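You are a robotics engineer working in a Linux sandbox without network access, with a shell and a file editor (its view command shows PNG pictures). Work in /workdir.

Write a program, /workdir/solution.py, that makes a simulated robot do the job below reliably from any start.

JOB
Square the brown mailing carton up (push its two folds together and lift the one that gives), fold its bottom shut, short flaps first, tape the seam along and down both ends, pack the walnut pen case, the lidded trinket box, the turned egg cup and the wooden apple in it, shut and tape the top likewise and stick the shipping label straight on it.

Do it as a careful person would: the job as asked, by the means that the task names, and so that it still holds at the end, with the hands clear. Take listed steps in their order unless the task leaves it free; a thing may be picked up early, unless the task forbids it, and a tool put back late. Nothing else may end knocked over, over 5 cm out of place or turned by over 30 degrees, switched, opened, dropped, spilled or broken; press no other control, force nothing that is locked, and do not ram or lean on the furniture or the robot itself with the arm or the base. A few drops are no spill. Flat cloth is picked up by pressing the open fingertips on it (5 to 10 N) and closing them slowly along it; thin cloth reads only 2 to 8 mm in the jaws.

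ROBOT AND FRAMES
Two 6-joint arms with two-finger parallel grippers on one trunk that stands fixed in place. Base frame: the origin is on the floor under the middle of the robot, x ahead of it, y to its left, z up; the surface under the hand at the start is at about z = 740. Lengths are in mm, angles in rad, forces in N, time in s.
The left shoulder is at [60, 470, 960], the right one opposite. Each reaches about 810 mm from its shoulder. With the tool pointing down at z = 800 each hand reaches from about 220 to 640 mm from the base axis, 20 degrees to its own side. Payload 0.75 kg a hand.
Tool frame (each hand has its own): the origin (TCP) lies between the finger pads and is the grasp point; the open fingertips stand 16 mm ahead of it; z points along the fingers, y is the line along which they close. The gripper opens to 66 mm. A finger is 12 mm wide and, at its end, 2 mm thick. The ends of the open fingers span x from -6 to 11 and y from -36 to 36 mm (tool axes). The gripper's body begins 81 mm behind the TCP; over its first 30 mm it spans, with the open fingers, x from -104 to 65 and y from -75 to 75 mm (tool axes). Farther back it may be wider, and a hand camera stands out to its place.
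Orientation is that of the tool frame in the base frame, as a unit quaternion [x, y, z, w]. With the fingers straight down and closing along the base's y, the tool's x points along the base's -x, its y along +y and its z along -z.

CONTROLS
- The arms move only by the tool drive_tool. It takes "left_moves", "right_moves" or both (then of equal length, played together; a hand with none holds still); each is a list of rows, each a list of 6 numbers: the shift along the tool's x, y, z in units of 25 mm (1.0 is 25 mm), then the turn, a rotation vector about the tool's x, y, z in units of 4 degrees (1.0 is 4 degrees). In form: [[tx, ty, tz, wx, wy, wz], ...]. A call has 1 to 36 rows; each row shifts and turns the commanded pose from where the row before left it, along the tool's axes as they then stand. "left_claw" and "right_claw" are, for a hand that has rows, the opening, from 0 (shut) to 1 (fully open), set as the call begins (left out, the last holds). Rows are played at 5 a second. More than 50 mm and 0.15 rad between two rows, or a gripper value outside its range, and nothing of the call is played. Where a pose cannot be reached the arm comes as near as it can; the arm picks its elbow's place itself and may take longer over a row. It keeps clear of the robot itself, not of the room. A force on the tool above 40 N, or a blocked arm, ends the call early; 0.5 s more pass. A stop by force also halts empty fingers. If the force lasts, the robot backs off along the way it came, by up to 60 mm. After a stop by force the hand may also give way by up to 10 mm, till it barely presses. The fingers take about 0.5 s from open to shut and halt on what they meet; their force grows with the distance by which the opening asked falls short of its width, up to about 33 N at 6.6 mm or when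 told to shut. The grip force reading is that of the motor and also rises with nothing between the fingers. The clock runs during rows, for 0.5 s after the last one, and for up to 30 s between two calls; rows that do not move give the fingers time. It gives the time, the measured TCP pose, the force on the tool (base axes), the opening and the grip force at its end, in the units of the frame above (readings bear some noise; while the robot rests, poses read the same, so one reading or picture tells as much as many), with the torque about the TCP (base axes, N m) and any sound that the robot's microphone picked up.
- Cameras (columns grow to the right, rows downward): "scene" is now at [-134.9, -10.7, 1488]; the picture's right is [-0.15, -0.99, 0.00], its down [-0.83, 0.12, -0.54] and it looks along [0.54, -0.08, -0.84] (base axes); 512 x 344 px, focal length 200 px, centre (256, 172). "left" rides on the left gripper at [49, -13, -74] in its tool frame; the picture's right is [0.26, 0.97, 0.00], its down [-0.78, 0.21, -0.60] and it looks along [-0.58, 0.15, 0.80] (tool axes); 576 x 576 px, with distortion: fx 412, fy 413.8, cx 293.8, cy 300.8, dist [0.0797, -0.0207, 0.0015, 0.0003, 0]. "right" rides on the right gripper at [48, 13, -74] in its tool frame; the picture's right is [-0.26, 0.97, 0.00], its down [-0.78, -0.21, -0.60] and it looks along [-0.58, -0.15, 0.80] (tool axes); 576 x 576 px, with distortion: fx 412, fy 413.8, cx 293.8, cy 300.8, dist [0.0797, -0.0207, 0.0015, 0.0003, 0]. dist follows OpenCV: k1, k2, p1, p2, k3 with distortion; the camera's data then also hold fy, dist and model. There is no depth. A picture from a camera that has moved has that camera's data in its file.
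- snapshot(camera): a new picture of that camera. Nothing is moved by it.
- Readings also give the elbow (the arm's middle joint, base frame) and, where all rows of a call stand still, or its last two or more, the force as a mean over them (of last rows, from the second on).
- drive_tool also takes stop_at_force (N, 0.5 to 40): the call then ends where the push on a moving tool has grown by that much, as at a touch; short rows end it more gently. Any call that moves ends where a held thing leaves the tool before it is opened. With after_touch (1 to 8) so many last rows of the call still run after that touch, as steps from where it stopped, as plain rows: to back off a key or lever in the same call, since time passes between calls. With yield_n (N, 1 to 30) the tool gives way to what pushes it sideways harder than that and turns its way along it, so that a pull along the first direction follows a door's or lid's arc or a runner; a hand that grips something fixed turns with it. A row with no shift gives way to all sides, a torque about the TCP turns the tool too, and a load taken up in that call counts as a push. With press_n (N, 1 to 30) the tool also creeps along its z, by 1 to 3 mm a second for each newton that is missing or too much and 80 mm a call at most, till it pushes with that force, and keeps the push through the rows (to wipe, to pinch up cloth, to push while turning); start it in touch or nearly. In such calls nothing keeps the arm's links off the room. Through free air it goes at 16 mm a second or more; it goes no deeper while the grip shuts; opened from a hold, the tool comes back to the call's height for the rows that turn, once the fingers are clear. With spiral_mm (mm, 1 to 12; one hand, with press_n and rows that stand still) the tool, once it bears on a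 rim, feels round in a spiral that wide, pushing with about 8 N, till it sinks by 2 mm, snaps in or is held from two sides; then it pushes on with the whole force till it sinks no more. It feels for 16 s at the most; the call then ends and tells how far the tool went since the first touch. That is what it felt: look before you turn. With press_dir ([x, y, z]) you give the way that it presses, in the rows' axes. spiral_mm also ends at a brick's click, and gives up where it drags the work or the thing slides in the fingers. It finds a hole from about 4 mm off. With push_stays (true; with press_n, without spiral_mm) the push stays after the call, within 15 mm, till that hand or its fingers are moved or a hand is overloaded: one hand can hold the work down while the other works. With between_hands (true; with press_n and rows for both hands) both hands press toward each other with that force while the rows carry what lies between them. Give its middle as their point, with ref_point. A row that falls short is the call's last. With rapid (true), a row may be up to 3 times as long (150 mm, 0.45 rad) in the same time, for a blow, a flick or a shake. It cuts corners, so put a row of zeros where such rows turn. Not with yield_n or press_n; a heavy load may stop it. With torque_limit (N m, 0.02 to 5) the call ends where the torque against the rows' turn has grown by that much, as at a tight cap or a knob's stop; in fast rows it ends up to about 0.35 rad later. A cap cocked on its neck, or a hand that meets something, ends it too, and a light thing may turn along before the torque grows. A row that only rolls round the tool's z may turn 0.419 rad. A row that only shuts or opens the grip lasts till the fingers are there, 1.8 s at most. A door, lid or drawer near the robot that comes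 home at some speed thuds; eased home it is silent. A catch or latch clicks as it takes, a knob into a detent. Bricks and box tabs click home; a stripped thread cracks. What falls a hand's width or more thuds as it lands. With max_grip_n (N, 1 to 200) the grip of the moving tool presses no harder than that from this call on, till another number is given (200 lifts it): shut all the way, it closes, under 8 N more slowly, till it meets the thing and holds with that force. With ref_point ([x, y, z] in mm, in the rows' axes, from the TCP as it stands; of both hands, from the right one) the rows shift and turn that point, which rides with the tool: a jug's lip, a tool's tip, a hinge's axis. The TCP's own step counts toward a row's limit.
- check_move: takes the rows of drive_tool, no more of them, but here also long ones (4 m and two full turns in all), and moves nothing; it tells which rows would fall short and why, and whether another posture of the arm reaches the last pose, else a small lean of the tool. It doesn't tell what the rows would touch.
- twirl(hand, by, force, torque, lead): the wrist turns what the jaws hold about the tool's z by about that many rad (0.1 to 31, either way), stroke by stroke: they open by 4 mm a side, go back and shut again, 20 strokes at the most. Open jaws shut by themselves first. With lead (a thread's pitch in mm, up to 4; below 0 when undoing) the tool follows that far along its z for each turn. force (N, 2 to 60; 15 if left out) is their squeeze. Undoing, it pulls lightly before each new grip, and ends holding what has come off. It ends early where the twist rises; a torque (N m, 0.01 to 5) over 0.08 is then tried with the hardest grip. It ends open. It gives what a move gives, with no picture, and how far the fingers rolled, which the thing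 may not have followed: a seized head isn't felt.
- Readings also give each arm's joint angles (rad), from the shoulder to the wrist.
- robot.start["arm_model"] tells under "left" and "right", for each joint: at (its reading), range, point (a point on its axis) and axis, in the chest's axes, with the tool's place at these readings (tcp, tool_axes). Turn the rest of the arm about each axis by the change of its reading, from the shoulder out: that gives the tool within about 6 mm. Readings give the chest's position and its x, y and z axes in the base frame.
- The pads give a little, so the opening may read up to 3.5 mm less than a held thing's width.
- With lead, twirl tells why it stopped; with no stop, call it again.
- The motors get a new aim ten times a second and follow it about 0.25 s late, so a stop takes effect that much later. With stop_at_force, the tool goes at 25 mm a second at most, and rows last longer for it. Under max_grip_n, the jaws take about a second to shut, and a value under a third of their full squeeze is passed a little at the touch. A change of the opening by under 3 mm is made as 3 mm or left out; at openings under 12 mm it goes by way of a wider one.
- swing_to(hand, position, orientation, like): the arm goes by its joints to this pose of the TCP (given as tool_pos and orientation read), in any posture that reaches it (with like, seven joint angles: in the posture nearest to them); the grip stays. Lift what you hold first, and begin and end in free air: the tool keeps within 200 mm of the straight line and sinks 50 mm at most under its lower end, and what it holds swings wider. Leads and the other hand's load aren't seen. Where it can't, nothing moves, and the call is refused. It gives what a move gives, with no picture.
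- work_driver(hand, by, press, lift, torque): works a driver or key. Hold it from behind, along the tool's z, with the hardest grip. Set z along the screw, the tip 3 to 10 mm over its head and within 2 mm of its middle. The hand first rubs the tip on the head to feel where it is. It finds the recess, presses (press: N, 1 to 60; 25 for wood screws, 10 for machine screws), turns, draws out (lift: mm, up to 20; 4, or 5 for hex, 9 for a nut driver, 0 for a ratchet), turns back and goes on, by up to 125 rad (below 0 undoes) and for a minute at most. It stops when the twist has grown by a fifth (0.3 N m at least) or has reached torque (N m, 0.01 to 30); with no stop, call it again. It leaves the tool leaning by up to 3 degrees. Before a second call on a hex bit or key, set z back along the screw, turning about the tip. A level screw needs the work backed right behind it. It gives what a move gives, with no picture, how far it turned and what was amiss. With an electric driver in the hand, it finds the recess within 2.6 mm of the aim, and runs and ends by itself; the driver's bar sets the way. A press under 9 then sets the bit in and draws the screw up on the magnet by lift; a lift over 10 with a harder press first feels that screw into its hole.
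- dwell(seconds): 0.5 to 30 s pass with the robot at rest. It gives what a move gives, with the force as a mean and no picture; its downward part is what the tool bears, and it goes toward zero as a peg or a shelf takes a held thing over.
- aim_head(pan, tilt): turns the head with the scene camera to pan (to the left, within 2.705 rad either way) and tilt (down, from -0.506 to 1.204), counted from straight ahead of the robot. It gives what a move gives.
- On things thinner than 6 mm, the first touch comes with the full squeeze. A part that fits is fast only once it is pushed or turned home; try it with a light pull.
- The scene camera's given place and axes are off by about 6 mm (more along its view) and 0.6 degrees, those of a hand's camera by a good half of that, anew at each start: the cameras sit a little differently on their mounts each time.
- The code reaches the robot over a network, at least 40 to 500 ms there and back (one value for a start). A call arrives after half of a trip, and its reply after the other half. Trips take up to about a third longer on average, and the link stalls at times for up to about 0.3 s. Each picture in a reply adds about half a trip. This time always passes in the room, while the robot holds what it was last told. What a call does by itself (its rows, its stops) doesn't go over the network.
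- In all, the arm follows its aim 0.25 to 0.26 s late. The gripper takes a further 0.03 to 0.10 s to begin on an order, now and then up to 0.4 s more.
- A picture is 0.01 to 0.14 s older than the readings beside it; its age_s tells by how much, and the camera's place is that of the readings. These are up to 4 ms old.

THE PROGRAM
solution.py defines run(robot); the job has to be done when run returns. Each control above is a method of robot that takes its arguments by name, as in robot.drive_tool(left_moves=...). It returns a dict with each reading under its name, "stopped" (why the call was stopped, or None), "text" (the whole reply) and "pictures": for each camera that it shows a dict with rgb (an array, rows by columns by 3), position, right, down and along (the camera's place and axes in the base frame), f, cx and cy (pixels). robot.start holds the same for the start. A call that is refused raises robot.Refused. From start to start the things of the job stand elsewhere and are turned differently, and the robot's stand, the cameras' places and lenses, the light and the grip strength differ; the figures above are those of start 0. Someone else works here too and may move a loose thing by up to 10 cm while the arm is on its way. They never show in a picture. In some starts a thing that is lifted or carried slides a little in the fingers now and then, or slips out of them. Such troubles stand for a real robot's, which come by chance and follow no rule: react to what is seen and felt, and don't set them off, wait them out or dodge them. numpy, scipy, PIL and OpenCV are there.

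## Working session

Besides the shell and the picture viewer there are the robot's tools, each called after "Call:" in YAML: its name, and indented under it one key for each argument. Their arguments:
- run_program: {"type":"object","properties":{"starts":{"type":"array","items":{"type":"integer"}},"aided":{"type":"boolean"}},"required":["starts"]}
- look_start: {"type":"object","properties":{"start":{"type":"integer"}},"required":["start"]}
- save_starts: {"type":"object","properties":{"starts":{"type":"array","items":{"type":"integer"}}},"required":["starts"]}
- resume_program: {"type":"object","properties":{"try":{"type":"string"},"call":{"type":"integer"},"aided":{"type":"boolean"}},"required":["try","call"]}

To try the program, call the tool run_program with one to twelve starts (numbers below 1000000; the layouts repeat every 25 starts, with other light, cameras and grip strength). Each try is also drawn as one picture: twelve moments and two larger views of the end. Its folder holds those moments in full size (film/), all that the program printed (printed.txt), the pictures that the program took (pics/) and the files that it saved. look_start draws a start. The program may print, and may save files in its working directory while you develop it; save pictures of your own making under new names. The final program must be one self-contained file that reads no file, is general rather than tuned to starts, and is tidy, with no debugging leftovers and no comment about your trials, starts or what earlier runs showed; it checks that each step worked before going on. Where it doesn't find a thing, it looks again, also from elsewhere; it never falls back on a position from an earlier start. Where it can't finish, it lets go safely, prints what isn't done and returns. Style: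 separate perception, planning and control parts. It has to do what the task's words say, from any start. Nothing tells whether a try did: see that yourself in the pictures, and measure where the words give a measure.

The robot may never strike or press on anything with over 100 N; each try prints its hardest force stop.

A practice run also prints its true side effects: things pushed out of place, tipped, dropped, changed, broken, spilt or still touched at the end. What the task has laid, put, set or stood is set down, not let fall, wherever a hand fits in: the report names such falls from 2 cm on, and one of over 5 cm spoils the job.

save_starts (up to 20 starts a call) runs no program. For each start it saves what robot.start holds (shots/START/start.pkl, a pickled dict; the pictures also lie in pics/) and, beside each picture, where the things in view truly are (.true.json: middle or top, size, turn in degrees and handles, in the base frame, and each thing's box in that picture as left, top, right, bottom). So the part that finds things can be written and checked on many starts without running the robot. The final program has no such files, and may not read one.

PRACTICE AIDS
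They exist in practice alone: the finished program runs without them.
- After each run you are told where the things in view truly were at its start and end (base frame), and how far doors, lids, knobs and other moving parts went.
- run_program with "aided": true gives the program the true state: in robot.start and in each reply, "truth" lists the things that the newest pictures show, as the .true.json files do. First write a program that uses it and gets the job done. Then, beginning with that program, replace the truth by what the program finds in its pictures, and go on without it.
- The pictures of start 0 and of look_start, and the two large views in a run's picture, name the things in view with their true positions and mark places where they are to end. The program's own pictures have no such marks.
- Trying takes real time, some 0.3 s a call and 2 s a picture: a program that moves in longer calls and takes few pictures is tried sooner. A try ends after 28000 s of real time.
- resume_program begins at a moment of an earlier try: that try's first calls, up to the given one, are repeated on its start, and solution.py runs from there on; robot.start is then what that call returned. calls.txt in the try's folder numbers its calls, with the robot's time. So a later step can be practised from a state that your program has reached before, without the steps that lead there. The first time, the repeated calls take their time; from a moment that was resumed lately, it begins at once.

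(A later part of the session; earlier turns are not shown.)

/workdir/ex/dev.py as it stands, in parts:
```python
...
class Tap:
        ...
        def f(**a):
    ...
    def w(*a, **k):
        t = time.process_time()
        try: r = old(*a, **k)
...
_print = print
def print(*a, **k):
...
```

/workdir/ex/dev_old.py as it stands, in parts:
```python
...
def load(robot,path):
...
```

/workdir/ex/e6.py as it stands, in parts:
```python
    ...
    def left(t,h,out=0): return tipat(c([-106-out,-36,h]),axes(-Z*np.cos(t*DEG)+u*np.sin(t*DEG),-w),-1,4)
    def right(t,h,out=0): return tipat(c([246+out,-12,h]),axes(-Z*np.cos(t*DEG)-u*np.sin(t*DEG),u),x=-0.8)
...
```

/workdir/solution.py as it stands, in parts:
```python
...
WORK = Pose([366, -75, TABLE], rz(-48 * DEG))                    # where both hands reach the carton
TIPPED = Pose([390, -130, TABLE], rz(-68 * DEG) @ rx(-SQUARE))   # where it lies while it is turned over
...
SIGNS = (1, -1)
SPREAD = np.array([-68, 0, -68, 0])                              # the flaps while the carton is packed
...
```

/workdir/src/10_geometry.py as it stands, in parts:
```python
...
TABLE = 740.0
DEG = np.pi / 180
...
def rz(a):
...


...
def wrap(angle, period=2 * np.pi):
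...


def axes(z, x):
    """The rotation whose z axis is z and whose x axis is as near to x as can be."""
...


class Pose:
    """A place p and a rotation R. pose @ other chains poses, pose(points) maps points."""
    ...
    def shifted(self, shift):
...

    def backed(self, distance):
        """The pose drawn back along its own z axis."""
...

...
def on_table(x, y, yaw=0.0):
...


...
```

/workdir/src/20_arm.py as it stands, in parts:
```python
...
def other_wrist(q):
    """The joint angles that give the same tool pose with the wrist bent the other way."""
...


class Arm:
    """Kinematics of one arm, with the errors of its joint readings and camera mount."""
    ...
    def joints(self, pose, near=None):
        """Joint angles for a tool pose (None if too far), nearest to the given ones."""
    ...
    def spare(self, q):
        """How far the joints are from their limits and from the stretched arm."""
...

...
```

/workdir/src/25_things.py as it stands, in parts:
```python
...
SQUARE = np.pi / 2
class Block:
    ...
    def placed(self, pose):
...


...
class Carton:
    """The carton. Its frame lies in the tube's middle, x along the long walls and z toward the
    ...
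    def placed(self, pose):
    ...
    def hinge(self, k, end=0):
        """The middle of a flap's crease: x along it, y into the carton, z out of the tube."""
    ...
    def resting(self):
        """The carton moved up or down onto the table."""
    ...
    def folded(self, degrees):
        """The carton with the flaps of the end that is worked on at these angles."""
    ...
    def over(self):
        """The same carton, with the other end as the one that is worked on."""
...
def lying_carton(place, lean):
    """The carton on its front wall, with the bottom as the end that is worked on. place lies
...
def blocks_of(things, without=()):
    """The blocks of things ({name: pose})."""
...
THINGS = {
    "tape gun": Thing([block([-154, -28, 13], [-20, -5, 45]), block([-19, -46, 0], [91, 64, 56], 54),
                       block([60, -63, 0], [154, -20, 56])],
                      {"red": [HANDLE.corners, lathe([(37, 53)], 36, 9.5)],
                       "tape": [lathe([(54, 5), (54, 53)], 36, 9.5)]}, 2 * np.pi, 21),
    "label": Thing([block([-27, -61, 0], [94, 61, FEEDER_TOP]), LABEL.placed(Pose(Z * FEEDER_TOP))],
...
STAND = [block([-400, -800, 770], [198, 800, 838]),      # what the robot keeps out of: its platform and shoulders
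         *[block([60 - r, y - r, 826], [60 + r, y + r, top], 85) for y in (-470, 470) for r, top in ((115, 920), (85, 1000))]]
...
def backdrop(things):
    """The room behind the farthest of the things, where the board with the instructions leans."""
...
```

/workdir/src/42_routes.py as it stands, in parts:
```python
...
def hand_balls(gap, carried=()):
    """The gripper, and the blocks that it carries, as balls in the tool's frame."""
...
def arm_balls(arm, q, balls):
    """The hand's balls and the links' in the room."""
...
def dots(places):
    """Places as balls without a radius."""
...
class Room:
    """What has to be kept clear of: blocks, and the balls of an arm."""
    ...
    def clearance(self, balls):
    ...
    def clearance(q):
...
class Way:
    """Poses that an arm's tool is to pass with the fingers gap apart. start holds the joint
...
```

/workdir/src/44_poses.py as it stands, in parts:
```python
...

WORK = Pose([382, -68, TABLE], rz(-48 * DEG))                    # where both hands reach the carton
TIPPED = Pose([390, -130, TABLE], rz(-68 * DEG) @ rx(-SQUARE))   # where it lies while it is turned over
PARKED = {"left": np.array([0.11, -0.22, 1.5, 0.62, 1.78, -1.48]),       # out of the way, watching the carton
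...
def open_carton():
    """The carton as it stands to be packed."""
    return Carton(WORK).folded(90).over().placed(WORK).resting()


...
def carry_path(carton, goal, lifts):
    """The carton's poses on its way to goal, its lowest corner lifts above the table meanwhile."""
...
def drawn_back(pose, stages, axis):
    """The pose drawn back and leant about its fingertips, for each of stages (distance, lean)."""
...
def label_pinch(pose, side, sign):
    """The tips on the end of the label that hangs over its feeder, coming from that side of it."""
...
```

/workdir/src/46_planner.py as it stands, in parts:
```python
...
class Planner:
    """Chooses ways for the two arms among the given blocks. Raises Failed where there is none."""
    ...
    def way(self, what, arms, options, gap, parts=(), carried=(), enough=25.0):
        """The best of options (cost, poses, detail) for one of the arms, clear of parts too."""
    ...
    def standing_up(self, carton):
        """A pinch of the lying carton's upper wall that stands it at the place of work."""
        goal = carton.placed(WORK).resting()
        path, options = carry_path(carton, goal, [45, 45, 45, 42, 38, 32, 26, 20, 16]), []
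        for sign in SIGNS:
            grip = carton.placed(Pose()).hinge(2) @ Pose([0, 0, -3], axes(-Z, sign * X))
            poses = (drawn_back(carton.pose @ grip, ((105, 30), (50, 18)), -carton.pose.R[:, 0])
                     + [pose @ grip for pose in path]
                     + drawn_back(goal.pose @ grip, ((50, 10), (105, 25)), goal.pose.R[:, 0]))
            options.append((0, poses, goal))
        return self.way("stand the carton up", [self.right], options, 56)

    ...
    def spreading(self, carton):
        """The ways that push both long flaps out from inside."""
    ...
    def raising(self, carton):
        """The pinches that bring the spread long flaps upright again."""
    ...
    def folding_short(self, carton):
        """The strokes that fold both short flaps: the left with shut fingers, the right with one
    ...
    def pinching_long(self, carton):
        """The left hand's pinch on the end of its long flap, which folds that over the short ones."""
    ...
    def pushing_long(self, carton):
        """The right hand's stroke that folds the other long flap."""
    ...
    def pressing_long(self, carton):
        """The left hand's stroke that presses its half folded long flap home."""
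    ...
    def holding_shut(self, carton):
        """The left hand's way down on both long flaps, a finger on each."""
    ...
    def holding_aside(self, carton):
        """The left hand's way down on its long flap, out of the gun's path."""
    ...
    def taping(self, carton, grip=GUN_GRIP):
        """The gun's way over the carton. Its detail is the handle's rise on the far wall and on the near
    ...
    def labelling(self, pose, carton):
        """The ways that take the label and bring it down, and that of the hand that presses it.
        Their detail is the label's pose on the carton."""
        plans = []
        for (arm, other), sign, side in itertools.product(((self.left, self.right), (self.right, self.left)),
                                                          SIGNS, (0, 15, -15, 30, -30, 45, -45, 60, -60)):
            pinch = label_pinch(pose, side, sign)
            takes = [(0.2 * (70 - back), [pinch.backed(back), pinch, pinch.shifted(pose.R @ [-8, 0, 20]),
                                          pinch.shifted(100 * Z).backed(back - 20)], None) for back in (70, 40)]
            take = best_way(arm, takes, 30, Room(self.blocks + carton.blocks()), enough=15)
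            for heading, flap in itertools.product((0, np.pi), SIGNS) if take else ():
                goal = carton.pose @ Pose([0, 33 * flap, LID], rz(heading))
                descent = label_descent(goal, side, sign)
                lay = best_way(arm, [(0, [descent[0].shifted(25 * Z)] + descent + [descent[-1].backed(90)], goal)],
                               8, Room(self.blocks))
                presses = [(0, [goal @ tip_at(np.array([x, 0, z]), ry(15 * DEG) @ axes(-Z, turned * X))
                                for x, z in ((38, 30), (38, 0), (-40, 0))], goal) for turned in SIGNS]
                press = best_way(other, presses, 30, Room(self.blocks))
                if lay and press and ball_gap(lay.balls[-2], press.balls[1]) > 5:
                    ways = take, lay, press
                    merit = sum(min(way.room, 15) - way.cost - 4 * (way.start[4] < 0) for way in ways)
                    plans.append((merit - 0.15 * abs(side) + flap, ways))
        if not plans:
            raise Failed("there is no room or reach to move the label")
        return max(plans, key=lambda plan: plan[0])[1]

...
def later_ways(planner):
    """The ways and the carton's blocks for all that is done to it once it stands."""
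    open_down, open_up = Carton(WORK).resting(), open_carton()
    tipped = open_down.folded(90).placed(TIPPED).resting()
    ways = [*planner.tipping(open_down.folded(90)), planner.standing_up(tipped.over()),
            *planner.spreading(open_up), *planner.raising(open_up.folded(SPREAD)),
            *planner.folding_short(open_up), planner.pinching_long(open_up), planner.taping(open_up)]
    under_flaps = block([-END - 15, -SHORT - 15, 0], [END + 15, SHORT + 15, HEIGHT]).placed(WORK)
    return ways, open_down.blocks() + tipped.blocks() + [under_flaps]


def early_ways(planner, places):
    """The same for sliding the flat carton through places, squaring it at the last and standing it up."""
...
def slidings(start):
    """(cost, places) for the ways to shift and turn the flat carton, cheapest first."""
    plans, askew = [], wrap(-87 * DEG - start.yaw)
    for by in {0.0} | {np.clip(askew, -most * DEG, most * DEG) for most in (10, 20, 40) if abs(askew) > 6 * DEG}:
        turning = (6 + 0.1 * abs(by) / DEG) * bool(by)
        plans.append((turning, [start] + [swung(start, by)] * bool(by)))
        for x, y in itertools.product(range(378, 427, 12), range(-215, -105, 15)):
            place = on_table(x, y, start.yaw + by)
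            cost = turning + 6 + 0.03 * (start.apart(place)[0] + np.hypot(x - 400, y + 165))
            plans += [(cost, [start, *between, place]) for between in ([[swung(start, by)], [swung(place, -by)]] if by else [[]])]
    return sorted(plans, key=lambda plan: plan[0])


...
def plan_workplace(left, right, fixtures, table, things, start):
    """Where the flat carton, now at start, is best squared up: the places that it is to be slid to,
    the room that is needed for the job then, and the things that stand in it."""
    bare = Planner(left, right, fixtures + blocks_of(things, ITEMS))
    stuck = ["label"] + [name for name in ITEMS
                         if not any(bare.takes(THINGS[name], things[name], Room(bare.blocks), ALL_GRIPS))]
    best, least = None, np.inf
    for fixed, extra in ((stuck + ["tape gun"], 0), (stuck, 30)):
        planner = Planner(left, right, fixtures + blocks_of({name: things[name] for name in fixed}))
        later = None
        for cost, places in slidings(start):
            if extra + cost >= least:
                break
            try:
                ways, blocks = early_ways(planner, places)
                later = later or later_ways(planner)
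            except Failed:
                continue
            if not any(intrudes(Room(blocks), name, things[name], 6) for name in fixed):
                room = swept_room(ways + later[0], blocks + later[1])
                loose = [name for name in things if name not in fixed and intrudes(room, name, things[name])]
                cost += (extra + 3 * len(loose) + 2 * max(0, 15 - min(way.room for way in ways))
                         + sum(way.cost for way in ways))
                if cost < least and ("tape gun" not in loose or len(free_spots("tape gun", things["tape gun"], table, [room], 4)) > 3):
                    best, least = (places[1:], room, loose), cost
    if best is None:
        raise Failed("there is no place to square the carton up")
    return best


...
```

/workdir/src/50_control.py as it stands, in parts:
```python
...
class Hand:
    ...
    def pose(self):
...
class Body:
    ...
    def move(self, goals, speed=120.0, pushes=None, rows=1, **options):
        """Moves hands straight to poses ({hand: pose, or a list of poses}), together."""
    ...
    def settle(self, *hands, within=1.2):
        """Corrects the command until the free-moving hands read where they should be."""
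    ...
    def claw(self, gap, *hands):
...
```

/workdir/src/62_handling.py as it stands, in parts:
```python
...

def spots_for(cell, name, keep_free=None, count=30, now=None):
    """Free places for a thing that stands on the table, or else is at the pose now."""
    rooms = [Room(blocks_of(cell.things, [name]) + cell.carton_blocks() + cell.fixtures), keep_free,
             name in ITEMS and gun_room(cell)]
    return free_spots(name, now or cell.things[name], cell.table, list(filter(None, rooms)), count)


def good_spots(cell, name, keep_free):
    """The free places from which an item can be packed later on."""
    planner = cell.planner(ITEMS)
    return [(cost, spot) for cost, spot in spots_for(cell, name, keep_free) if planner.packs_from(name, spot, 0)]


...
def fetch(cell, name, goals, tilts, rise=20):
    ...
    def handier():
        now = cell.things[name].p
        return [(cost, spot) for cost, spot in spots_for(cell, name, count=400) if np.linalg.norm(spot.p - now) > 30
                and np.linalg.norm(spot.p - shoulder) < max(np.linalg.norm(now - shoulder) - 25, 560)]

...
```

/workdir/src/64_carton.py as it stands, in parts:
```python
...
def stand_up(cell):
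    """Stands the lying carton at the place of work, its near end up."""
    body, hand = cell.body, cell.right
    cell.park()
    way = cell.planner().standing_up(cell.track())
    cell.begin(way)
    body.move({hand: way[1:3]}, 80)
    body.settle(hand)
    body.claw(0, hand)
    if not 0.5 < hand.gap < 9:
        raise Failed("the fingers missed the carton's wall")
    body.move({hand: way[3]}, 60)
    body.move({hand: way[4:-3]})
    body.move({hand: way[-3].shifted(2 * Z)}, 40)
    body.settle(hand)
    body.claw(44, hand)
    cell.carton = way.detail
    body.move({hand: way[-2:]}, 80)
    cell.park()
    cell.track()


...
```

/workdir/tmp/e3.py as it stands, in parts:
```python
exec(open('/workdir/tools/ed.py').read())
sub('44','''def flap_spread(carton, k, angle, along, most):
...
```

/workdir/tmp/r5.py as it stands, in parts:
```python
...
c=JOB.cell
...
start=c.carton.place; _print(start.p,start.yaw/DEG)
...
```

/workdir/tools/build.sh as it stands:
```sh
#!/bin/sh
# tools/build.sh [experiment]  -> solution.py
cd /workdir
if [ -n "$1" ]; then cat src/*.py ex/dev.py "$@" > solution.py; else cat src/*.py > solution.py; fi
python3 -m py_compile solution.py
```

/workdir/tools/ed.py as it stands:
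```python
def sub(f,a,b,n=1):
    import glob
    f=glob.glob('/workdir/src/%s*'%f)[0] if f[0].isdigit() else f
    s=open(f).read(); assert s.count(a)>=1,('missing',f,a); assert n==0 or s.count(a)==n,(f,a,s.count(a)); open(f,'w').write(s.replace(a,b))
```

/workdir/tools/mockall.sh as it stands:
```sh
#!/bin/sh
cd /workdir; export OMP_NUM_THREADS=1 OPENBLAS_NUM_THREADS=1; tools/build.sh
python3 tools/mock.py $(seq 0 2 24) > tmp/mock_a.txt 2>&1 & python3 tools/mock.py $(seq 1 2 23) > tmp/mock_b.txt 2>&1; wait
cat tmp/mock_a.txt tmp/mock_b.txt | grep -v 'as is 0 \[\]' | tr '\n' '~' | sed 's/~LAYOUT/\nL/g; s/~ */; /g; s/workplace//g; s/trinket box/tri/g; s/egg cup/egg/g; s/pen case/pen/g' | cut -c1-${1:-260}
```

```bash
cd /workdir && cat >> tmp/r5.py <<'E'
for fixed in (['label','tape gun'],['label']):
  planner=Planner(c.left.arm, c.right.arm, fix + blocks_of({n:c.things[n] for n in fixed}))
  try: later=later_ways(planner)
  except Failed as e: _print(fixed,e); continue
  for cost,places in slidings(start)[:40:4]:
    try:
        ways,blocks=early_ways(planner,places); _print(cost,places[-1].p,[round(w.room) for w in ways],[round(Room(blocks).clearance(dots(c.things[n](THINGS[n].skin)))) for n in fixed])
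    except Failed as e: _print(cost,places[-1].p,e)
E
python3 tmp/r5.py | tail -22
```

```text
[14, 28, 4, 31, 20, 25, 10, 14, 8, 12, 11]
there is no place to square the carton up
0.0 [ 397.8 -196.   740. ] there is no room or reach to stand the carton up
7.149265543968978 [ 390. -170.  740.] there is no room or reach to stand the carton up
7.364477694391791 [ 414. -170.  740.] there is no room or reach to stand the carton up
7.656893948648069 [ 378. -170.  740.] there is no room or reach to stand the carton up
7.891851424550481 [ 426. -185.  740.] there is no room or reach to stand the carton up
8.146415987245867 [ 390. -215.  740.] there is no room or reach to stand the carton up
8.43656267277926 [ 402. -140.  740.] there is no room or reach to stand the carton up
8.710994963241252 [ 426. -215.  740.] there is no room or reach to stand the carton up
9.379217771393249 [ 390. -125.  740.] there is no room or reach to stand the carton up
10.233615713513931 [ 402. -110.  740.] there is no room or reach to stand the carton up
0.0 [ 397.8 -196.   740. ] there is no room or reach to stand the carton up
7.149265543968978 [ 390. -170.  740.] there is no room or reach to stand the carton up
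7.364477694391791 [ 414. -170.  740.] there is no room or reach to stand the carton up
7.656893948648069 [ 378. -170.  740.] there is no room or reach to stand the carton up
7.891851424550481 [ 426. -185.  740.] there is no room or reach to stand the carton up
8.146415987245867 [ 390. -215.  740.] there is no room or reach to stand the carton up
8.43656267277926 [ 402. -140.  740.] there is no room or reach to stand the carton up
8.710994963241252 [ 426. -215.  740.] there is no room or reach to stand the carton up
9.379217771393249 [ 390. -125.  740.] there is no room or reach to stand the carton up
10.233615713513931 [ 402. -110.  740.] there is no room or reach to stand the carton up
```

```bash
cd /workdir && cat > tmp/p2.py <<'E'
import glob,sys
exec(''.join(open(f).read() for f in sorted(glob.glob('/workdir/src/*.py'))))
np.set_printoptions(precision=0,suppress=True,linewidth=200)
R=Arm('right')
for place in (on_table(398,-166,-91*DEG),on_table(400,-110,-83*DEG)):
 carton=lying_carton(place,SQUARE)
 for WK in (WORK,Pose([366,-75,TABLE],WORK.R)):
  goal = carton.placed(WK).resting()
  path = carry_path(carton, goal, [45, 45, 45, 42, 38, 32, 26, 20, 16])
  for sign in SIGNS:
    grip = carton.placed(Pose()).hinge(2) @ Pose([0, 0, -3], axes(-Z, sign * X))
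    poses = (drawn_back(carton.pose @ grip, ((105, 30), (50, 18)), -carton.pose.R[:, 0]) + [pose @ grip for pose in path] + drawn_back(goal.pose @ grip, ((50, 10), (105, 25)), goal.pose.R[:, 0]))
    q=R.joints(poses[0])
    for q in (q,other_wrist(q)):
        Q=[q]
        for p in poses[1:]: Q.append(R.joints(p,Q[-1]))
        sp=[round(200*min(R.spare(q),abs(q[4])-.15)) for q in Q]
        if min(sp)>-30: print(WK.p[0],sign,sp,[round(Room(STAND).clearance(arm_balls(R,q,hand_balls(56)))) for q in Q], round(np.abs(np.diff(Q,axis=0)).max(),2))
E
python3 tmp/p2.py
```

```text
Traceback (most recent call last):
  File "/workdir/tmp/p2.py", line 17, in <module>
    sp=[round(200*min(R.spare(q),abs(q[4])-.15)) for q in Q]
                                     ~^^^
TypeError: 'NoneType' object is not subscriptable
```

```bash
cd /workdir && sed -i 's/        sp=\[round/        if any(q is None for q in Q): print(WK.p[0],sign,[int(q is None) for q in Q]); continue\n        sp=[round/' tmp/p2.py && python3 tmp/p2.py
```

```text
382.0 1 [0, 0, 0, 0, 0, 0, 0, 0, 0, 0, 0, 1, 0, 0, 0]
382.0 1 [0, 0, 0, 0, 0, 0, 0, 0, 0, 0, 0, 1, 0, 0, 0]
382.0 -1 [0, 0, 0, 0, 0, 0, 0, 0, 0, 0, 0, 1, 0, 0, 0]
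382.0 -1 [0, 0, 0, 0, 0, 0, 0, 0, 0, 0, 0, 1, 0, 0, 0]
366.0 1 [118, 120, 120, 127, 132, 66, -8, 85, 117, 94, 66, 25, 31, 56, 83] [22, 4, 7, 49, 85, 100, 101, 98, 91, 78, 65, 56, 56, 62, 77] 5.82
366.0 1 [118, 120, 70, 76, 129, 153, 137, 138, 81, 36, 5, -18, -18, -12, 0] [22, 4, 7, 49, 85, 100, 101, 98, 91, 78, 65, 56, 56, 62, 77] 6.25
366.0 -1 [118, 120, 120, 127, 132, 153, 137, 138, 117, 94, 66, 25, 31, 56, 83] [22, 4, 7, 49, 84, 100, 101, 98, 91, 78, 65, 56, 56, 62, 77] 0.47
366.0 -1 [118, 120, 70, 76, 129, 66, -8, 85, 81, 36, 5, -18, -18, -12, 0] [22, 4, 7, 49, 84, 100, 101, 98, 91, 78, 65, 56, 56, 62, 77] 6.25
382.0 1 [0, 0, 0, 0, 0, 0, 0, 0, 0, 0, 0, 1, 0, 0, 0]
382.0 1 [0, 0, 0, 0, 0, 0, 0, 0, 0, 0, 0, 1, 0, 0, 0]
382.0 -1 [0, 0, 0, 0, 0, 0, 0, 0, 0, 0, 0, 1, 0, 0, 0]
382.0 -1 [0, 0, 0, 0, 0, 0, 0, 0, 0, 0, 0, 1, 0, 0, 0]
366.0 1 [127, 132, 114, 143, 144, 65, -1, 97, 112, 90, 63, 25, 31, 56, 83] [22, 4, 7, 51, 86, 96, 98, 95, 88, 76, 64, 56, 56, 62, 77] 5.79
366.0 1 [127, 132, 82, 90, 146, 143, 120, 127, 72, 30, 3, -18, -18, -12, 0] [22, 4, 7, 51, 86, 96, 98, 95, 88, 76, 64, 56, 56, 62, 77] 6.25
366.0 -1 [127, 132, 114, 143, 147, 143, 120, 127, 112, 90, 63, 25, 31, 56, 83] [22, 4, 7, 50, 85, 96, 98, 95, 88, 76, 64, 56, 56, 62, 77] 0.49
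366.0 -1 [127, 132, 82, 90, 144, 65, -1, 97, 72, 30, 3, -18, -18, -12, 0] [22, 4, 7, 50, 85, 96, 98, 95, 88, 76, 64, 56, 56, 62, 77] 6.25
```

```bash
cd /workdir && python3 - <<'E'
exec(open('/workdir/tools/ed.py').read())
sub('44',"WORK = Pose([382, -68, TABLE], rz(-48 * DEG))                    # where both hands reach the carton\n","WORK = Pose([366, -75, TABLE], rz(-48 * DEG))                    # where both hands reach the carton's bottom\nPACKING = Pose([382, -68, TABLE], WORK.R)                        # and its top\n")
sub('44',"over().placed(WORK).resting()","over().placed(PACKING).resting()")
sub('46',"goal = carton.placed(WORK).resting()","goal = carton.placed(PACKING if carton.flaps[1, 0] > 1 else WORK).resting()")
sub('46',"HEIGHT]).placed(WORK)","HEIGHT]).placed(PACKING)")
E
python3 tmp/r5.py | tail -23 | head -14
```

```text
[]
[11, 28, 4, 31, 20, 25, 10, 14, 8, 12, 11]
there is no place to square the carton up
0.0 [ 397.8 -196.   740. ] [24, 18, 4] [-1, 119]
7.149265543968978 [ 390. -170.  740.] [24, 25, 4, 60] [2, 81]
7.364477694391791 [ 414. -170.  740.] [17, 21, 7, 60] [0, 81]
7.656893948648069 [ 378. -170.  740.] [24, 28, 4, 60] [3, 81]
7.891851424550481 [ 426. -185.  740.] [8, 18, 7, 60] [0, 76]
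8.146415987245867 [ 390. -215.  740.] [24, 1, 4, 60] [-1, 53]
8.43656267277926 [ 402. -140.  740.] [24, 41, 4, 60] [0, 91]
8.710994963241252 [ 426. -215.  740.] [8, 12, 7, 60] [-1, 54]
9.379217771393249 [ 390. -125.  740.] [24, 36, 4, 60] [1, 97]
10.233615713513931 [ 402. -110.  740.] [24, 11, 4, 60] [0, 102]
0.0 [ 397.8 -196.   740. ] [24, 57, 4] [-1]
```

```bash
cd /workdir && python3 - <<'E'
exec(open('/workdir/tools/ed.py').read())
sub('46','''    plans, askew = [], wrap(-87 * DEG - start.yaw)
    for by in {0.0} | {np.clip(askew, -most * DEG, most * DEG) for most in (10, 20, 40) if abs(askew) > 6 * DEG}:''','''    plans, askew = [], [wrap(yaw * DEG - start.yaw) for yaw in (-87, -80)]
    for by in {0.0} | {np.clip(by, -most * DEG, most * DEG) for by in askew for most in (10, 20, 40) if abs(by) > 6 * DEG}:''')
sub('46',"range(378, 427, 12), range(-215, -105, 15)","range(366, 427, 12), range(-215, -105, 15)")
sub('46',"2 * max(0, 15 - min(way.room for way in ways))","2 * max(0, 15 - min(way.room for way in ways[:2]))")
E
python3 tmp/r5.py | tail -21 | head -1; tools/mockall.sh 150
```

```text
[(array([ 389. , -196.7,  740. ]), np.float64(-80.0))] ['trinket box', 'apple']
LAYOUT 0;  [(428, -185, -87)] ['tri', 'apple', 'pen', 'egg'] 9s; OK calls 597 pics 115 t 1116 cpu 22
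L 2;  [(420, -61, -96), (390, -140, -96)] ['apple', 'egg'] 7s; HIT right fixture -2 stand_up:2450<<module>:88; rake (14, 35, -40); rake (14, 35, -40);
L 4;  as is 0 ['tri', 'apple', 'egg'] 1s; rake (21, 35, -55); rake (21, 35, -55); OK calls 593 pics 116 t 1120 cpu 19
L 6;  as is 0 ['tri', 'apple', 'pen', 'egg'] 2s; OK calls 611 pics 126 t 1161 cpu 25
L 8;  [(386, -165, -80), (378, -110, -80)] ['tri', 'apple', 'egg'] 3s; HIT right fixture -5 stand_up:2450<<module>:88; OK calls 608 pics 126 t 1132 cp
L 10;  [(378, -110, -80)] ['tri', 'apple'] 1s; HIT right fixture -5 stand_up:2450<<module>:88; OK calls 599 pics 123 t 1123 cpu 16
L 12;  [(410, -97, -80), (390, -140, -80)] ['apple', 'egg'] 7s; HIT right fixture -5 stand_up:2450<<module>:88; rake (23, 35, -40); rake (23, 35, -40)
L 14;  as is 0 ['tri', 'apple', 'egg'] 1s; rake (19, 35, -40); rake (19, 35, -40); OK calls 604 pics 121 t 1148 cpu 17
L 16;  [(397, -251, -80)] ['tri', 'apple', 'pen', 'egg'] 4s; HIT right fixture -1 stand_up:2450<<module>:88; OK calls 596 pics 115 t 1121 cpu 18
L 18;  [(364, -152, -98)] ['tri', 'apple', 'pen', 'egg'] 4s; FAILED make room : there is no way to put the pen aside @ make_room:2752 > clear:2287
L 20;  as is 0 ['tri', 'apple', 'pen', 'egg'] 1s; OK calls 588 pics 112 t 1128 cpu 17
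L 22;  [(378, -215, -89)] ['tape gun', 'tri', 'apple', 'pen', 'egg'] 4s; FAILED make room : there is no way to put the tape gun aside @ make_room:2752
L 24;  as is 0 ['tri', 'apple', 'egg'] 1s; HIT left label -4 move_item:2158<<genexpr>:2267; HIT left label -2 begin:1973<put_down:2164; OK calls 598 p
L 1;  [(408, -176, -86)] ['tri', 'apple', 'pen', 'egg'] 9s; OK calls 626 pics 129 t 1175 cpu 29
L 3;  [(370, -106, -80)] ['tape gun', 'tri', 'apple', 'egg'] 10s; HIT right fixture -5 stand_up:2450<<module>:88; rake (12, 25, -40); rake (12, 25, -4
L 5;  [(393, -197, -82)] ['tri', 'apple'] 1s; HIT right fixture -3 stand_up:2450<<module>:88; OK calls 583 pics 118 t 1076 cpu 15
L 7;  [(366, -215, -94)] ['tri', 'apple', 'pen', 'egg'] 8s; HIT right fixture -5 stand_up:2450<<module>:88; FAILED stick the label on : there is no ro
L 9;  [(378, -170, -95)] ['tri', 'apple', 'egg'] 5s; HIT right fixture -5 stand_up:2450<<module>:88; OK calls 594 pics 119 t 1124 cpu 23
L 11;  [(417, -290, -80), (402, -200, -80)] ['tri', 'apple', 'pen', 'egg'] 8s; OK calls 611 pics 118 t 1144 cpu 23
L 13;  [(402, -140, -94)] ['tri', 'apple', 'egg'] 3s; rake (6, 52, -55); rake (6, 52, -55); OK calls 614 pics 128 t 1163 cpu 20
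L 15;  [(382, -118, -90)] ['tri', 'apple', 'egg'] 4s; FAILED make room : there is no way to put the egg aside @ make_room:2752 > clear:2287
L 17;  as is 0 ['tri', 'apple', 'pen'] 2s; OK calls 575 pics 111 t 1082 cpu 14
L 19;  [(402, -155, -82)] ['tape gun', 'tri', 'egg'] 5s; rake (24, 45, -25); rake (24, 45, -25); OK calls 645 pics 138 t 1239 cpu 35
L 21;  as is 0 ['tri', 'apple', 'egg'] 1s; HIT right fixture -2 stand_up:2450<<module>:88; rake (21, 35, -40); rake (21, 35, -40); OK calls 599 pics 1
L 23;  [(366, -110, -101)] ['apple', 'pen', 'egg'] 4s; HIT right fixture -5 stand_up:2450<<module>:88; OK calls 585 pics 114 t 1087 cpu 18; 
```

```bash
cd /workdir && python3 - <<'E'
exec(open('/workdir/tools/ed.py').read())
sub('46',"((105, 30), (50, 18)), -carton","((105, 36), (50, 27), (25, 16)), -carton")
sub('64',"body.move({hand: way[1:3]}, 80)\n    body.settle(hand)\n    body.claw(0, hand)","body.move({hand: way[1:4]}, 80)\n    body.settle(hand)\n    body.claw(0, hand)")
sub('64',"""    body.move({hand: way[3]}, 60)
    body.move({hand: way[4:-3]})""","""    body.move({hand: way[4]}, 60)
    body.move({hand: way[5:-3]})""")
E
sed -n 1,200p tools/mock.py | cut -c1-220
```

```text
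"""kinematic stand-in with perfect perception: mock.py [-v] layouts..  checks planning, rows and unplanned collisions"""
import sys,pickle,glob,time,traceback,os
exec(compile(''.join(open(f).read() for f in sorted(glob.glob('/workdir/src/*.py'))),'/workdir/solution.py','exec'))
np.set_printoptions(precision=1, suppress=True, linewidth=220)
V='-v' in sys.argv; L=pickle.load(open('/workdir/tmp/lay2.pkl','rb')); LAST=os.environ.get('LAST'); JIT=int(os.environ.get('JIT',0))
class Mock:
    class Refused(Exception): pass
    def __init__(s,lay):
        s.q=dict(lay['q']); s.gap={h:66. for h in HANDS}; s.A={h:Arm(h) for h in HANDS}; s.t=s.n=s.pics=0; s.start=s.rep(); s.cpu=time.process_time(); s.most=0
    def rep(s):
        r=dict(stopped=None,text='',time=s.t,heard='rip')
        for h in HANDS:
            P=s.A[h].tool(s.q[h]); r[h+'_tool_pos']=P.p; r[h+'_orientation']=Rotation.from_matrix(P.R).as_quat(); r[h+'_joint angles']=np.insert(s.q[h],2,0); r[h+'_finger_gap']=s.gap[h]; r[h+'_force']=-s.cell.body.hands[
        return r
    def drive_tool(s,**a):
        n=set(); s.n+=1
        for h in HANDS:
            if h+'_moves' not in a: continue
            assert 1<=len(a[h+'_moves'])<=36; n.add(len(a[h+'_moves'])); hand=s.cell.body.hands[h]; s.q[h]=hand.goal.copy()
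            if hand.point.any() and abs(hand.push[2]-2)<1e-6: s.q[h]+=hand.arm.torques(hand.q,hand.push*[1,1,0],hand.aim(hand.point))/JOINT_STIFFNESS
            if h+'_claw' in a:
                s.gap[h]=a[h+'_claw']*66
                if s.gap[h]==0:
                    f=sys._getframe(1); names=[]
                    while f: names.append(f.f_code.co_name); name=f.f_locals.get('name') if f.f_code.co_name=='grip_on' else locals().get('name'); f=f.f_back
                    if 'claw' in names: s.gap[h]=THINGS[name].width-1 if 'grip_on' in names else 0 if 'stick_label' in names else 3
            for r in a[h+'_moves']: assert np.linalg.norm(r[:3])<=2 and np.linalg.norm(r[3:])*4*DEG<=.15
        assert len(n)==1; s.t+=.2*n.pop()+.5
        return s.rep()
    def swing_to(s,hand,position,orientation,like): s.q[hand]=np.delete(like,2); s.t+=3; s.n+=1; return s.rep()
    def aim_head(s,**k): return s.rep()
    def dwell(s,**k): return s.rep()
def where():
    f,out=sys._getframe(2),[]
    while f and len(out)<2:
        if f.f_code.co_name not in('follow','move','press','travel','go','alone','trace','<lambda>','<dictcomp>'): out.append('%s:%d'%(f.f_code.co_name,f.f_lineno))
        f=f.f_back
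    return '<'.join(out)
_follow=Body.follow; SEEN=set()
def follow(b,paths,claws=None,*a,**k):
    cell=b.robot.cell; n=max(map(len,paths.values())); w=where()
    for i in range(0,n,2):
        B={h:arm_balls(h.arm,paths[h][min(i,len(paths[h])-1)] if h in paths else h.q,hand_balls((claws or {}).get(h,h.gap) or h.gap,h.carried)) for h in b.hands.values()}
        hits=[('arms',ball_gap(*B.values())+4)]
        for h in paths:
            hits+=[(h.name+' '+nm,Room(THINGS[nm].blocks_at(p)).clearance(B[h])+3) for nm,p in cell.things.items() if not(nm=='label' and 'stick' in w or nm=='pen case' and 'rake' in w)]+[(h.name+' fixture',Room(cell.fix
        for nm,c in hits:
            if c<0 and (nm,w) not in SEEN: SEEN.add((nm,w)); print('   HIT',nm,round(c),w)
    if b.right in paths and b.right.held and b.right.held[0]=='tape gun' and 'begin' in w+'begin'*('lay_gun' in w and sys._getframe(1).f_code.co_name=='travel'):
        gz=max(abs(b.right.arm.tool(q).R[2,2]) for q in paths[b.right])
        if V or gz>.66: print('   gz %.2f'%gz,len(paths[b.right]),w)
    return _follow(b,paths,claws,*a,**k)
Body.follow=follow
def calibrate_(c):
    body=c.body; lay=body.robot.lay; flat=lay['F']
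    body.follow({hand: joint_path(hand.arm, [hand.q, PARKED[name]]) for name, hand in body.hands.items()})
    if JIT:
        for h in body.hands.values(): h.arm.errors=np.clip(RNG.normal(size=12),-1.8,1.8)*ERROR_SPREAD
    c.carton,c.table=lying_carton(flat,FLAT_LEAN),lay['table']
def sight(c,name,view,anywhere=False):
    c.things.setdefault(name,c.body.robot.lay['T'][name]); return True
def track(c,*h,**k):
    c.body.robot.pics+=1+len(h)+len(c.parked()); return c.carton
Cell.calibrate,Cell.sight,Cell.track=calibrate_,sight,track
def view(e,h=None): e.body.robot.pics+=1
Cell.has_slid=lambda *a:False; Eyes.view=view; taped_share=lambda *a:1
if os.path.exists('/workdir/tools/mock_more.py'): exec(open('/workdir/tools/mock_more.py').read())
_mv=Planner.moving
def mv(p,*a,**k):
    t=time.process_time(); r=_mv(p,*a,**k)
    if V: print('   moving',r and [(w.arm.name, round(w.room), w.detail.p[:2].round().tolist(), round(np.arccos(-w[1].R[2, 2]) / DEG)) for w in r], '%.1fs' % (time.process_time()-t))
    return r
Planner.moving=mv
_rk=Planner.raking
def rk(p,*a):
    r=_rk(p,*a)
    if 'approach' in where(): print('   rake',r and (round(r[0].room),round(np.arccos(-r[0][1].R[2,2])/DEG),round((r[0].detail[-1].yaw-r[0].detail[0].yaw)/DEG)))
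    return r
Planner.raking=rk
_pw=plan_workplace
def plan_workplace(*a):
    t=time.process_time(); r=_pw(*a); print('   workplace',[(*p.p[:2].round().astype(int).tolist(),round(p.yaw/DEG)) for p in r[0]] or 'as is 0',r[2],'%.0fs'%(time.process_time()-t)); return r
for s in [int(a) for a in sys.argv[1:] if a[0]!='-'] or range(25):
    RNG=np.random.default_rng(s+100*JIT); lay=dict(L[s]); J=lambda v:on_table(*(np.array(v)+(JIT>0)*RNG.normal(size=3)*[2,2,.01]))
    lay['F']=J(lay['flat']); lay['T']={n:J(v) for n,v in lay['things'].items()}; m=Mock(lay); m.lay=lay; job=Job(m); m.cell=job.cell; SEEN.clear(); t0=time.process_time(); print('LAYOUT',s,flush=True)
    for what,step in job.steps():
        t=time.process_time()
        try: step()
        except Failed as e:
            print('  FAILED',what,':',e,'@',' > '.join('%s:%d'%(f.name,f.lineno) for f in traceback.extract_tb(sys.exc_info()[2])[1:]),flush=True); TILES.append(picture(job.cell)); cv2.putText(TILES[-1],'%d %s'%(s,what),
        if V: print('  ',what,'calls',m.n,'t%.0f cpu %.0f'%(m.t,time.process_time()-t),flush=True)
        if what==LAST: break
    else: print('  OK calls',m.n,'pics',m.pics,'t %.0f cpu %.0f'%(m.t,time.process_time()-t0),flush=True)
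if TILES:
    sys.path.append('/workdir/tools'); from mont import mont; mont(TILES[:12],'/workdir/tmp/m.png',3,1)
```

```bash
cd /workdir && python3 tools/mock.py -v 18 15 22 7 2>&1 | grep -v "calls\|gz" | cut -c1-170 | head -60
```

```text
LAYOUT 18
   workplace [(364, -152, -98), (378, -140, -98)] ['trinket box', 'apple', 'pen case', 'egg cup'] 3s
   moving [('right', 13, [295.0, 116.0], 10), ('right', 14, [300.0, -600.0], 10)] 0.0s
   moving [('right', 13, [295.0, 116.0], 10), ('right', 14, [300.0, -600.0], 10)] 0.0s
   moving [('right', 7, [284.0, 212.0], 50), ('right', 19, [440.0, -600.0], 50)] 0.1s
   moving [('right', 7, [284.0, 212.0], 50), ('right', 19, [440.0, -600.0], 50)] 0.1s
   moving None 0.0s
   moving None 0.0s
   moving None 0.0s
   moving [('left', 18, [400.0, 220.0], 28), ('left', 12, [399.0, -101.0], 28)] 0.1s
   moving [('left', 12, [420.0, 220.0], 28), ('left', 12, [399.0, -101.0], 28)] 0.1s
   moving [('left', 21, [380.0, 220.0], 28), ('left', 12, [399.0, -101.0], 28)] 0.0s
   moving [('left', 14, [360.0, 220.0], 28), ('left', 12, [399.0, -101.0], 28)] 0.0s
   moving [('right', 20, [403.0, 114.0], 30), ('right', 20, [600.0, -440.0], 30)] 0.1s
   moving [('left', 18, [400.0, 220.0], 28), ('left', 12, [399.0, -101.0], 28)] 0.1s
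   moving [('left', 12, [420.0, 220.0], 28), ('left', 12, [399.0, -101.0], 28)] 0.1s
   moving [('left', 21, [380.0, 220.0], 28), ('left', 12, [399.0, -101.0], 28)] 0.0s
   moving [('left', 14, [360.0, 220.0], 28), ('left', 12, [399.0, -101.0], 28)] 0.0s
   moving [('right', 20, [403.0, 114.0], 30), ('right', 20, [600.0, -440.0], 30)] 0.1s
   moving None 0.0s
   moving None 0.0s
   moving None 0.0s
  FAILED make room : there is no way to put the pen case aside @ make_room:2752 > clear:2287
LAYOUT 15
   workplace [(382, -118, -90)] ['trinket box', 'apple', 'egg cup'] 3s
   moving [('right', 24, [305.0, 83.0], 10), ('right', 15, [280.0, -460.0], 10)] 0.0s
   moving [('right', 24, [305.0, 83.0], 10), ('right', 15, [280.0, -460.0], 10)] 0.0s
   moving [('right', 18, [406.0, 108.0], 30), ('right', 14, [300.0, -540.0], 30)] 0.1s
   moving [('right', 18, [406.0, 108.0], 30), ('right', 14, [300.0, -540.0], 30)] 0.1s
   moving None 0.0s
   moving None 0.0s
  FAILED make room : there is no way to put the egg cup aside @ make_room:2752 > clear:2287
LAYOUT 22
   workplace [(390, -215, -89)] ['tape gun', 'trinket box', 'apple', 'pen case', 'egg cup'] 3s
   moving [('right', 15, [290.0, 137.0], 20), ('right', 12, [280.0, -580.0], 20)] 0.1s
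   moving [('right', 15, [290.0, 137.0], 20), ('right', 12, [280.0, -580.0], 20)] 0.0s
   moving [('right', 14, [529.0, -15.0], 20), ('right', 20, [520.0, -560.0], 20)] 0.0s
   moving [('right', 14, [529.0, -15.0], 20), ('right', 20, [520.0, -560.0], 20)] 0.0s
   moving [('right', 14, [560.0, -150.0], 10), ('right', 46, [420.0, -600.0], 10)] 0.0s
   moving [('right', 14, [560.0, -150.0], 10), ('right', 46, [420.0, -600.0], 10)] 0.0s
   moving [('left', 19, [260.0, 200.0], 28), ('left', 12, [399.0, -101.0], 28)] 0.1s
   moving None 0.0s
   moving [('left', 0, [580.0, 60.0], 28), ('left', 12, [399.0, -101.0], 28)] 0.0s
   moving [('left', 10, [580.0, 40.0], 28), ('left', 7, [399.0, -101.0], 28)] 0.0s
   moving None 0.0s
   moving [('left', 10, [600.0, 60.0], 28), ('left', 7, [399.0, -101.0], 28)] 0.0s
   moving [('left', 10, [600.0, 40.0], 28), ('left', 7, [399.0, -101.0], 28)] 0.0s
   moving None 0.0s
   moving [('left', 5, [580.0, 180.0], 28), ('left', 12, [399.0, -101.0], 28)] 0.1s
   moving None 0.0s
   moving [('left', 14, [580.0, 200.0], 28), ('left', 12, [399.0, -101.0], 28)] 0.1s
   moving [('left', 4, [600.0, 160.0], 28), ('left', 12, [399.0, -101.0], 28)] 0.1s
   moving [('left', 8, [600.0, 180.0], 28), ('left', 12, [399.0, -101.0], 28)] 0.1s
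   moving [('left', 14, [600.0, 200.0], 28), ('left', 12, [399.0, -101.0], 28)] 0.0s
   moving [('right', 15, [313.0, 62.0], 0), ('right', 15, [560.0, -620.0], 0)] 0.0s
   moving [('left', 19, [260.0, 200.0], 28), ('left', 12, [399.0, -101.0], 28)] 0.1s
   moving None 0.0s
   moving [('left', 0, [580.0, 60.0], 28), ('left', 12, [399.0, -101.0], 28)] 0.0s
   moving [('left', 10, [580.0, 40.0], 28), ('left', 7, [399.0, -101.0], 28)] 0.0s
   moving None 0.0s
```

View /workdir/tmp/m.png

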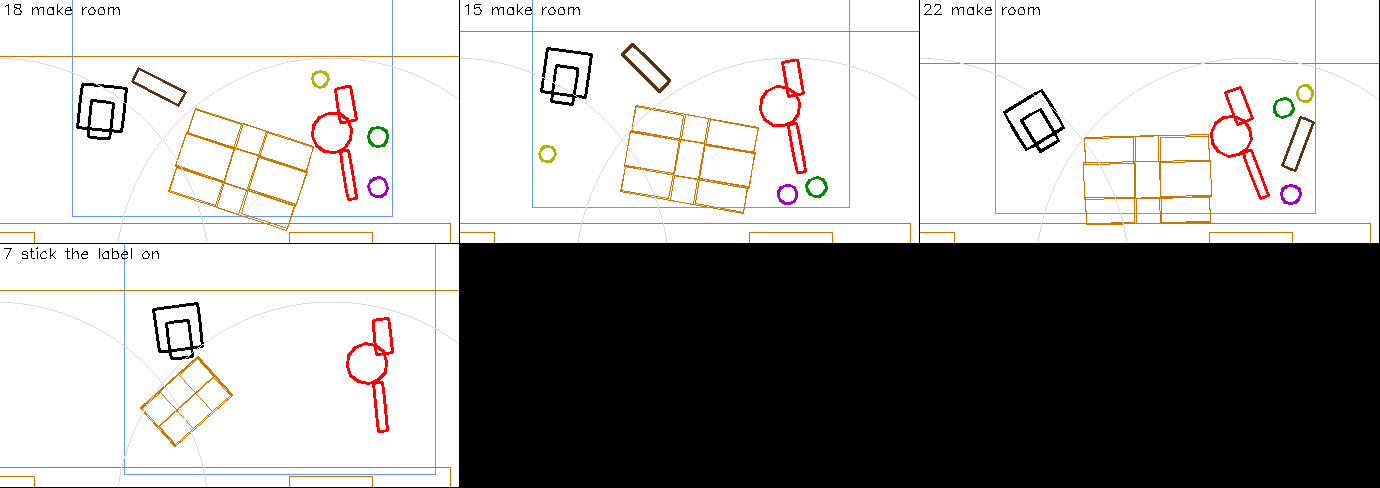

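```bash
cd /workdir && cat > tmp/p2.py <<'E'
import glob,sys,pickle
exec(''.join(open(f).read() for f in sorted(glob.glob('/workdir/src/*.py'))))
L=pickle.load(open('/workdir/tmp/lay2.pkl','rb'))
def rooms(f):
    try: w=f()
    except Failed: return [-9]
    return [round(x.room) for x in (w if isinstance(w,(list,tuple)) else [w])]
A=Arm('left'),Arm('right')
P=Planner(*A,STAND+[backdrop({})])
for x,y,yaw in ((382,-68,-48),(378,-80,-48),(380,-90,-48),(378,-100,-50),(374,-90,-52),(370,-90,-54)):
    PACKING=Pose([x,y,TABLE],rz(yaw*DEG))
    c=open_carton(); tipped = Carton(WORK).resting().folded(90).placed(TIPPED).resting()
    d=c.placed(c.pose.shifted([-4,0,0])); e=c.placed(c.pose.shifted([-10,-8,0]))
    r=rooms(lambda:P.standing_up(tipped.over()))+rooms(lambda:P.spreading(c))+rooms(lambda:P.raising(c.folded(SPREAD)))+rooms(lambda:P.folding_short(c))+rooms(lambda:P.pinching_long(d))+rooms(lambda:P.pushing_long(d))+rooms(lambda:P.pressing_long(d))+rooms(lambda:P.holding_shut(e))+rooms(lambda:P.holding_aside(e))+rooms(lambda:P.taping(e))
    lab=[]
    for s in range(25):
        T={n:on_table(*v) for n,v in L[s]['things'].items()}
        Q=Planner(*A,STAND+[backdrop(T)]+blocks_of({'tape gun':T['tape gun']}))
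        m=min(rooms(lambda:Q.labelling(T['label'],c.folded(90))))
        if m<10: lab.append((s,m))
    print(x,y,yaw,r,lab)
E
time python3 tmp/p2.py
```

```text
382 -68 -48 [7, 31, 20, 25, 10, 14, 8, 10, 51, 51, 60, 56, 11] [(7, -9), (13, 9)]
378 -80 -48 [7, 22, 18, 25, 10, 14, 8, 7, 48, 43, 60, 55, 11] [(7, -9)]
380 -90 -48 [7, 22, 19, 25, 10, 14, 8, 9, 44, 31, 60, 47, 11] [(7, 2)]
378 -100 -50 [7, -9, 25, 10, 14, 8, 11, 47, 17, 59, 32, 11] [(7, 8)]
374 -90 -52 [7, 17, 15, 25, 10, 14, 8, 10, 57, 26, 60, 37, 11] [(7, 4)]
370 -90 -54 [7, 4, 11, 16, 3, -9, 8, 60, 17, 60, 32, 11] [(7, 6)]
real	0m18.802s
user	0m18.482s
sys	0m0.045s
```

```bash
cd /workdir && cat > tmp/p3.py <<'E'
import glob,sys,pickle
exec(''.join(open(f).read() for f in sorted(glob.glob('/workdir/src/*.py'))))
L=pickle.load(open('/workdir/tmp/lay2.pkl','rb'))
A=Arm('left'),Arm('right')
T={n:on_table(*v) for n,v in L[7]['things'].items()}; print(T['label'].p,T['label'].yaw/DEG)
for x,y in ((382,-68),(380,-85)):
  PACKING=Pose([x,y,TABLE],rz(-48*DEG)); c=open_carton().folded(90)
  for side in (-30,-45,-60,-75,-90):
    o=[]
    for sign in SIGNS:
        pinch=label_pinch(T['label'],side,sign)
        for room in (Room(STAND+c.blocks()),Room(STAND)):
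            w=Way(A[0],[pinch.backed(40), pinch, pinch.shifted(T['label'].R @ [-8, 0, 20]), pinch.shifted(100 * Z).backed(20)],30,hand_balls(30),room); o.append(round(w.room))
    print(x,y,side,o)
E
python3 tmp/p3.py
```

```text
[554. -49. 740.] 7.0
382 -68 -30 [-19, 44, -18, 41]
382 -68 -45 [-18, 31, -19, 30]
382 -68 -60 [-16, 24, -11, 18]
382 -68 -75 [-2, 12, 5, 5]
382 -68 -90 [-2, -2, -1, -1]
380 -85 -30 [-18, 44, -20, 41]
380 -85 -45 [-17, 31, -14, 30]
380 -85 -60 [-3, 24, -1, 18]
380 -85 -75 [7, 12, 5, 5]
380 -85 -90 [-2, -2, -1, -1]
```

```bash
cd /workdir && python3 - <<'E'
exec(open('/workdir/tools/ed.py').read())
sub('44',"PACKING = Pose([382, -68, TABLE]","PACKING = Pose([380, -85, TABLE]")
sub('46',"(0, 15, -15, 30, -30, 45, -45, 60, -60))","sorted(range(-75, 76, 15), key=abs))")
sub('62',"def spots_for(cell, name, keep_free=None, count=30, now=None):","def spots_for(cell, name, keep_free=None, count=400, now=None):")
sub('62',"in spots_for(cell, name, keep_free) if planner","in spots_for(cell, name, keep_free, 30) if planner")
sub('62',"spots_for(cell, name, count=400)","spots_for(cell, name)")
E
cat > tools/mock_more2.py <<'E'
_pa=put_aside
def put_aside(cell,name,keep):
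    if name=='tape gun':
        sp=spots_for(cell,name,keep); print('gun spots',[(s.p[:2].round().tolist(),round(s.yaw/DEG)) for c,s in sp[:8]], cell.things[name].p, cell.things[name].yaw/DEG)
    r=_pa(cell,name,keep); print('   aside',name,r, cell.things[name].p[:2]); return r
E
cat tools/mock_more.py | head -30 | cut -c1-160; cp tools/mock_more.py tmp/mm.py; cat tools/mock_more2.py >> tools/mock_more.py; python3 tools/mock.py 18 15 22 7 2>&1 | grep -v "gz" | cut -c1-250 | head -60; cp tmp/mm.py tools/mock_more.py
```

```text
def why(arm,poses,gap,blocks,carried=(),q=None):
    out=[]
    for P in poses:
        q=arm.joints(P,q)
        if q is None: out.append('far'); continue
        B=arm_balls(arm,q,hand_balls(gap,carried)); d=np.array([[Room([b]).clearance(x[None]) for x in B] for b in blocks]); i,j=np.unravel_index(d.argmin(),d.s
        out.append('sp%.0f q5 %.1f b%d/%d %.0f low%.0f'%(200*arm.spare(q),q[4],i,j,d[i,j],(B[18:37,2]-B[18:37,3]).min()-TABLE))
    print('     ',arm.name,' | '.join(out))
if os.environ.get('WHY'):
    _way=Planner.way
    def way(p,what,arms,options,gap,parts=(),carried=(),**k):
        options=list(options)
        try: return _way(p,what,arms,options,gap,parts,carried,**k)
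        except Failed:
            if os.environ['WHY'] in what and 'ways:' not in where():
                print('   WHY',what,len(options),[tuple(b.pose.p[:2].round().astype(int).tolist()) for b in p.blocks])
                for o in options[:int(os.environ.get('N',3))]:
                    for a in arms: why(a,o[1],gap,p.blocks+list(parts),carried)
            raise
    Planner.way=way
def picture(cell,im=None,extra=()):
    S=.36
    def px(p): p=np.array(p,float)[...,:2]; return np.stack([(450-p[...,1])*S,(820-p[...,0])*S],-1).astype(np.int32)
    im=np.full((int(680*S),int(1280*S),3),255,np.uint8); cv2.polylines(im,[px(cell.table)],True,(255,150,100))
    for b in cell.carton.blocks()+cell.fixtures: cv2.polylines(im,[cv2.convexHull(px(b.corners))],True,(0,120,200))
    for n,P in cell.things.items():
        for b in THINGS[n].blocks_at(P): cv2.polylines(im,[cv2.convexHull(px(b.skin))],True,{'pen':(20,50,90),'tri':(200,0,160),'egg':(0,180,180),'app':(0,140,0
    for y in (470,-470): cv2.circle(im,tuple(px([60,y]).tolist()),int(600*S),(220,220,220))
    im[-1]=0; im[:,-1]=0; return im
TILES=[]
LAYOUT 18
   workplace [(364, -152, -98), (378, -140, -98)] ['trinket box', 'apple', 'pen case', 'egg cup'] 4s
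   aside trinket box True [ 300. -600.]
   aside apple True [ 440. -600.]
   aside pen case False [578.   9.]
   aside egg cup True [ 600. -440.]
   aside pen case False [578.   9.]
  FAILED make room : there is no way to put the pen case aside @ make_room:2752 > clear:2287
LAYOUT 15
   workplace [(382, -118, -90)] ['trinket box', 'apple', 'egg cup'] 3s
   aside trinket box True [ 280. -460.]
   aside apple True [ 300. -540.]
   aside egg cup True [420. 220.]
   workplace as is 0 [] 1s
   workplace as is 0 [] 1s
  OK calls 595 pics 123 t 1103 cpu 18
LAYOUT 22
   workplace [(390, -215, -89)] ['tape gun', 'trinket box', 'apple', 'pen case', 'egg cup'] 3s
gun spots [] [ 411. -436.  740.] 21.0
   aside tape gun False [ 411. -436.]
   aside trinket box True [ 280. -580.]
gun spots [] [ 411. -436.  740.] 21.0
   aside tape gun False [ 411. -436.]
   aside apple True [ 520. -560.]
gun spots [] [ 411. -436.  740.] 21.0
   aside tape gun False [ 411. -436.]
   aside pen case True [ 420. -600.]
gun spots [] [ 411. -436.  740.] 21.0
   aside tape gun False [ 411. -436.]
   aside egg cup True [ 560. -620.]
gun spots [] [ 411. -436.  740.] 21.0
   aside tape gun False [ 411. -436.]
  FAILED make room : there is no way to put the tape gun aside @ make_room:2752 > clear:2287
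LAYOUT 7
   workplace [(385, -261, -84), (390, -200, -84)] ['trinket box', 'apple', 'pen case', 'egg cup'] 5s
   aside trinket box True [ 580. -460.]
   aside apple True [ 260. -660.]
   aside pen case True [ 520. -700.]
   aside egg cup True [ 280. -560.]
   workplace as is 0 [] 1s
  OK calls 611 pics 118 t 1161 cpu 19
```

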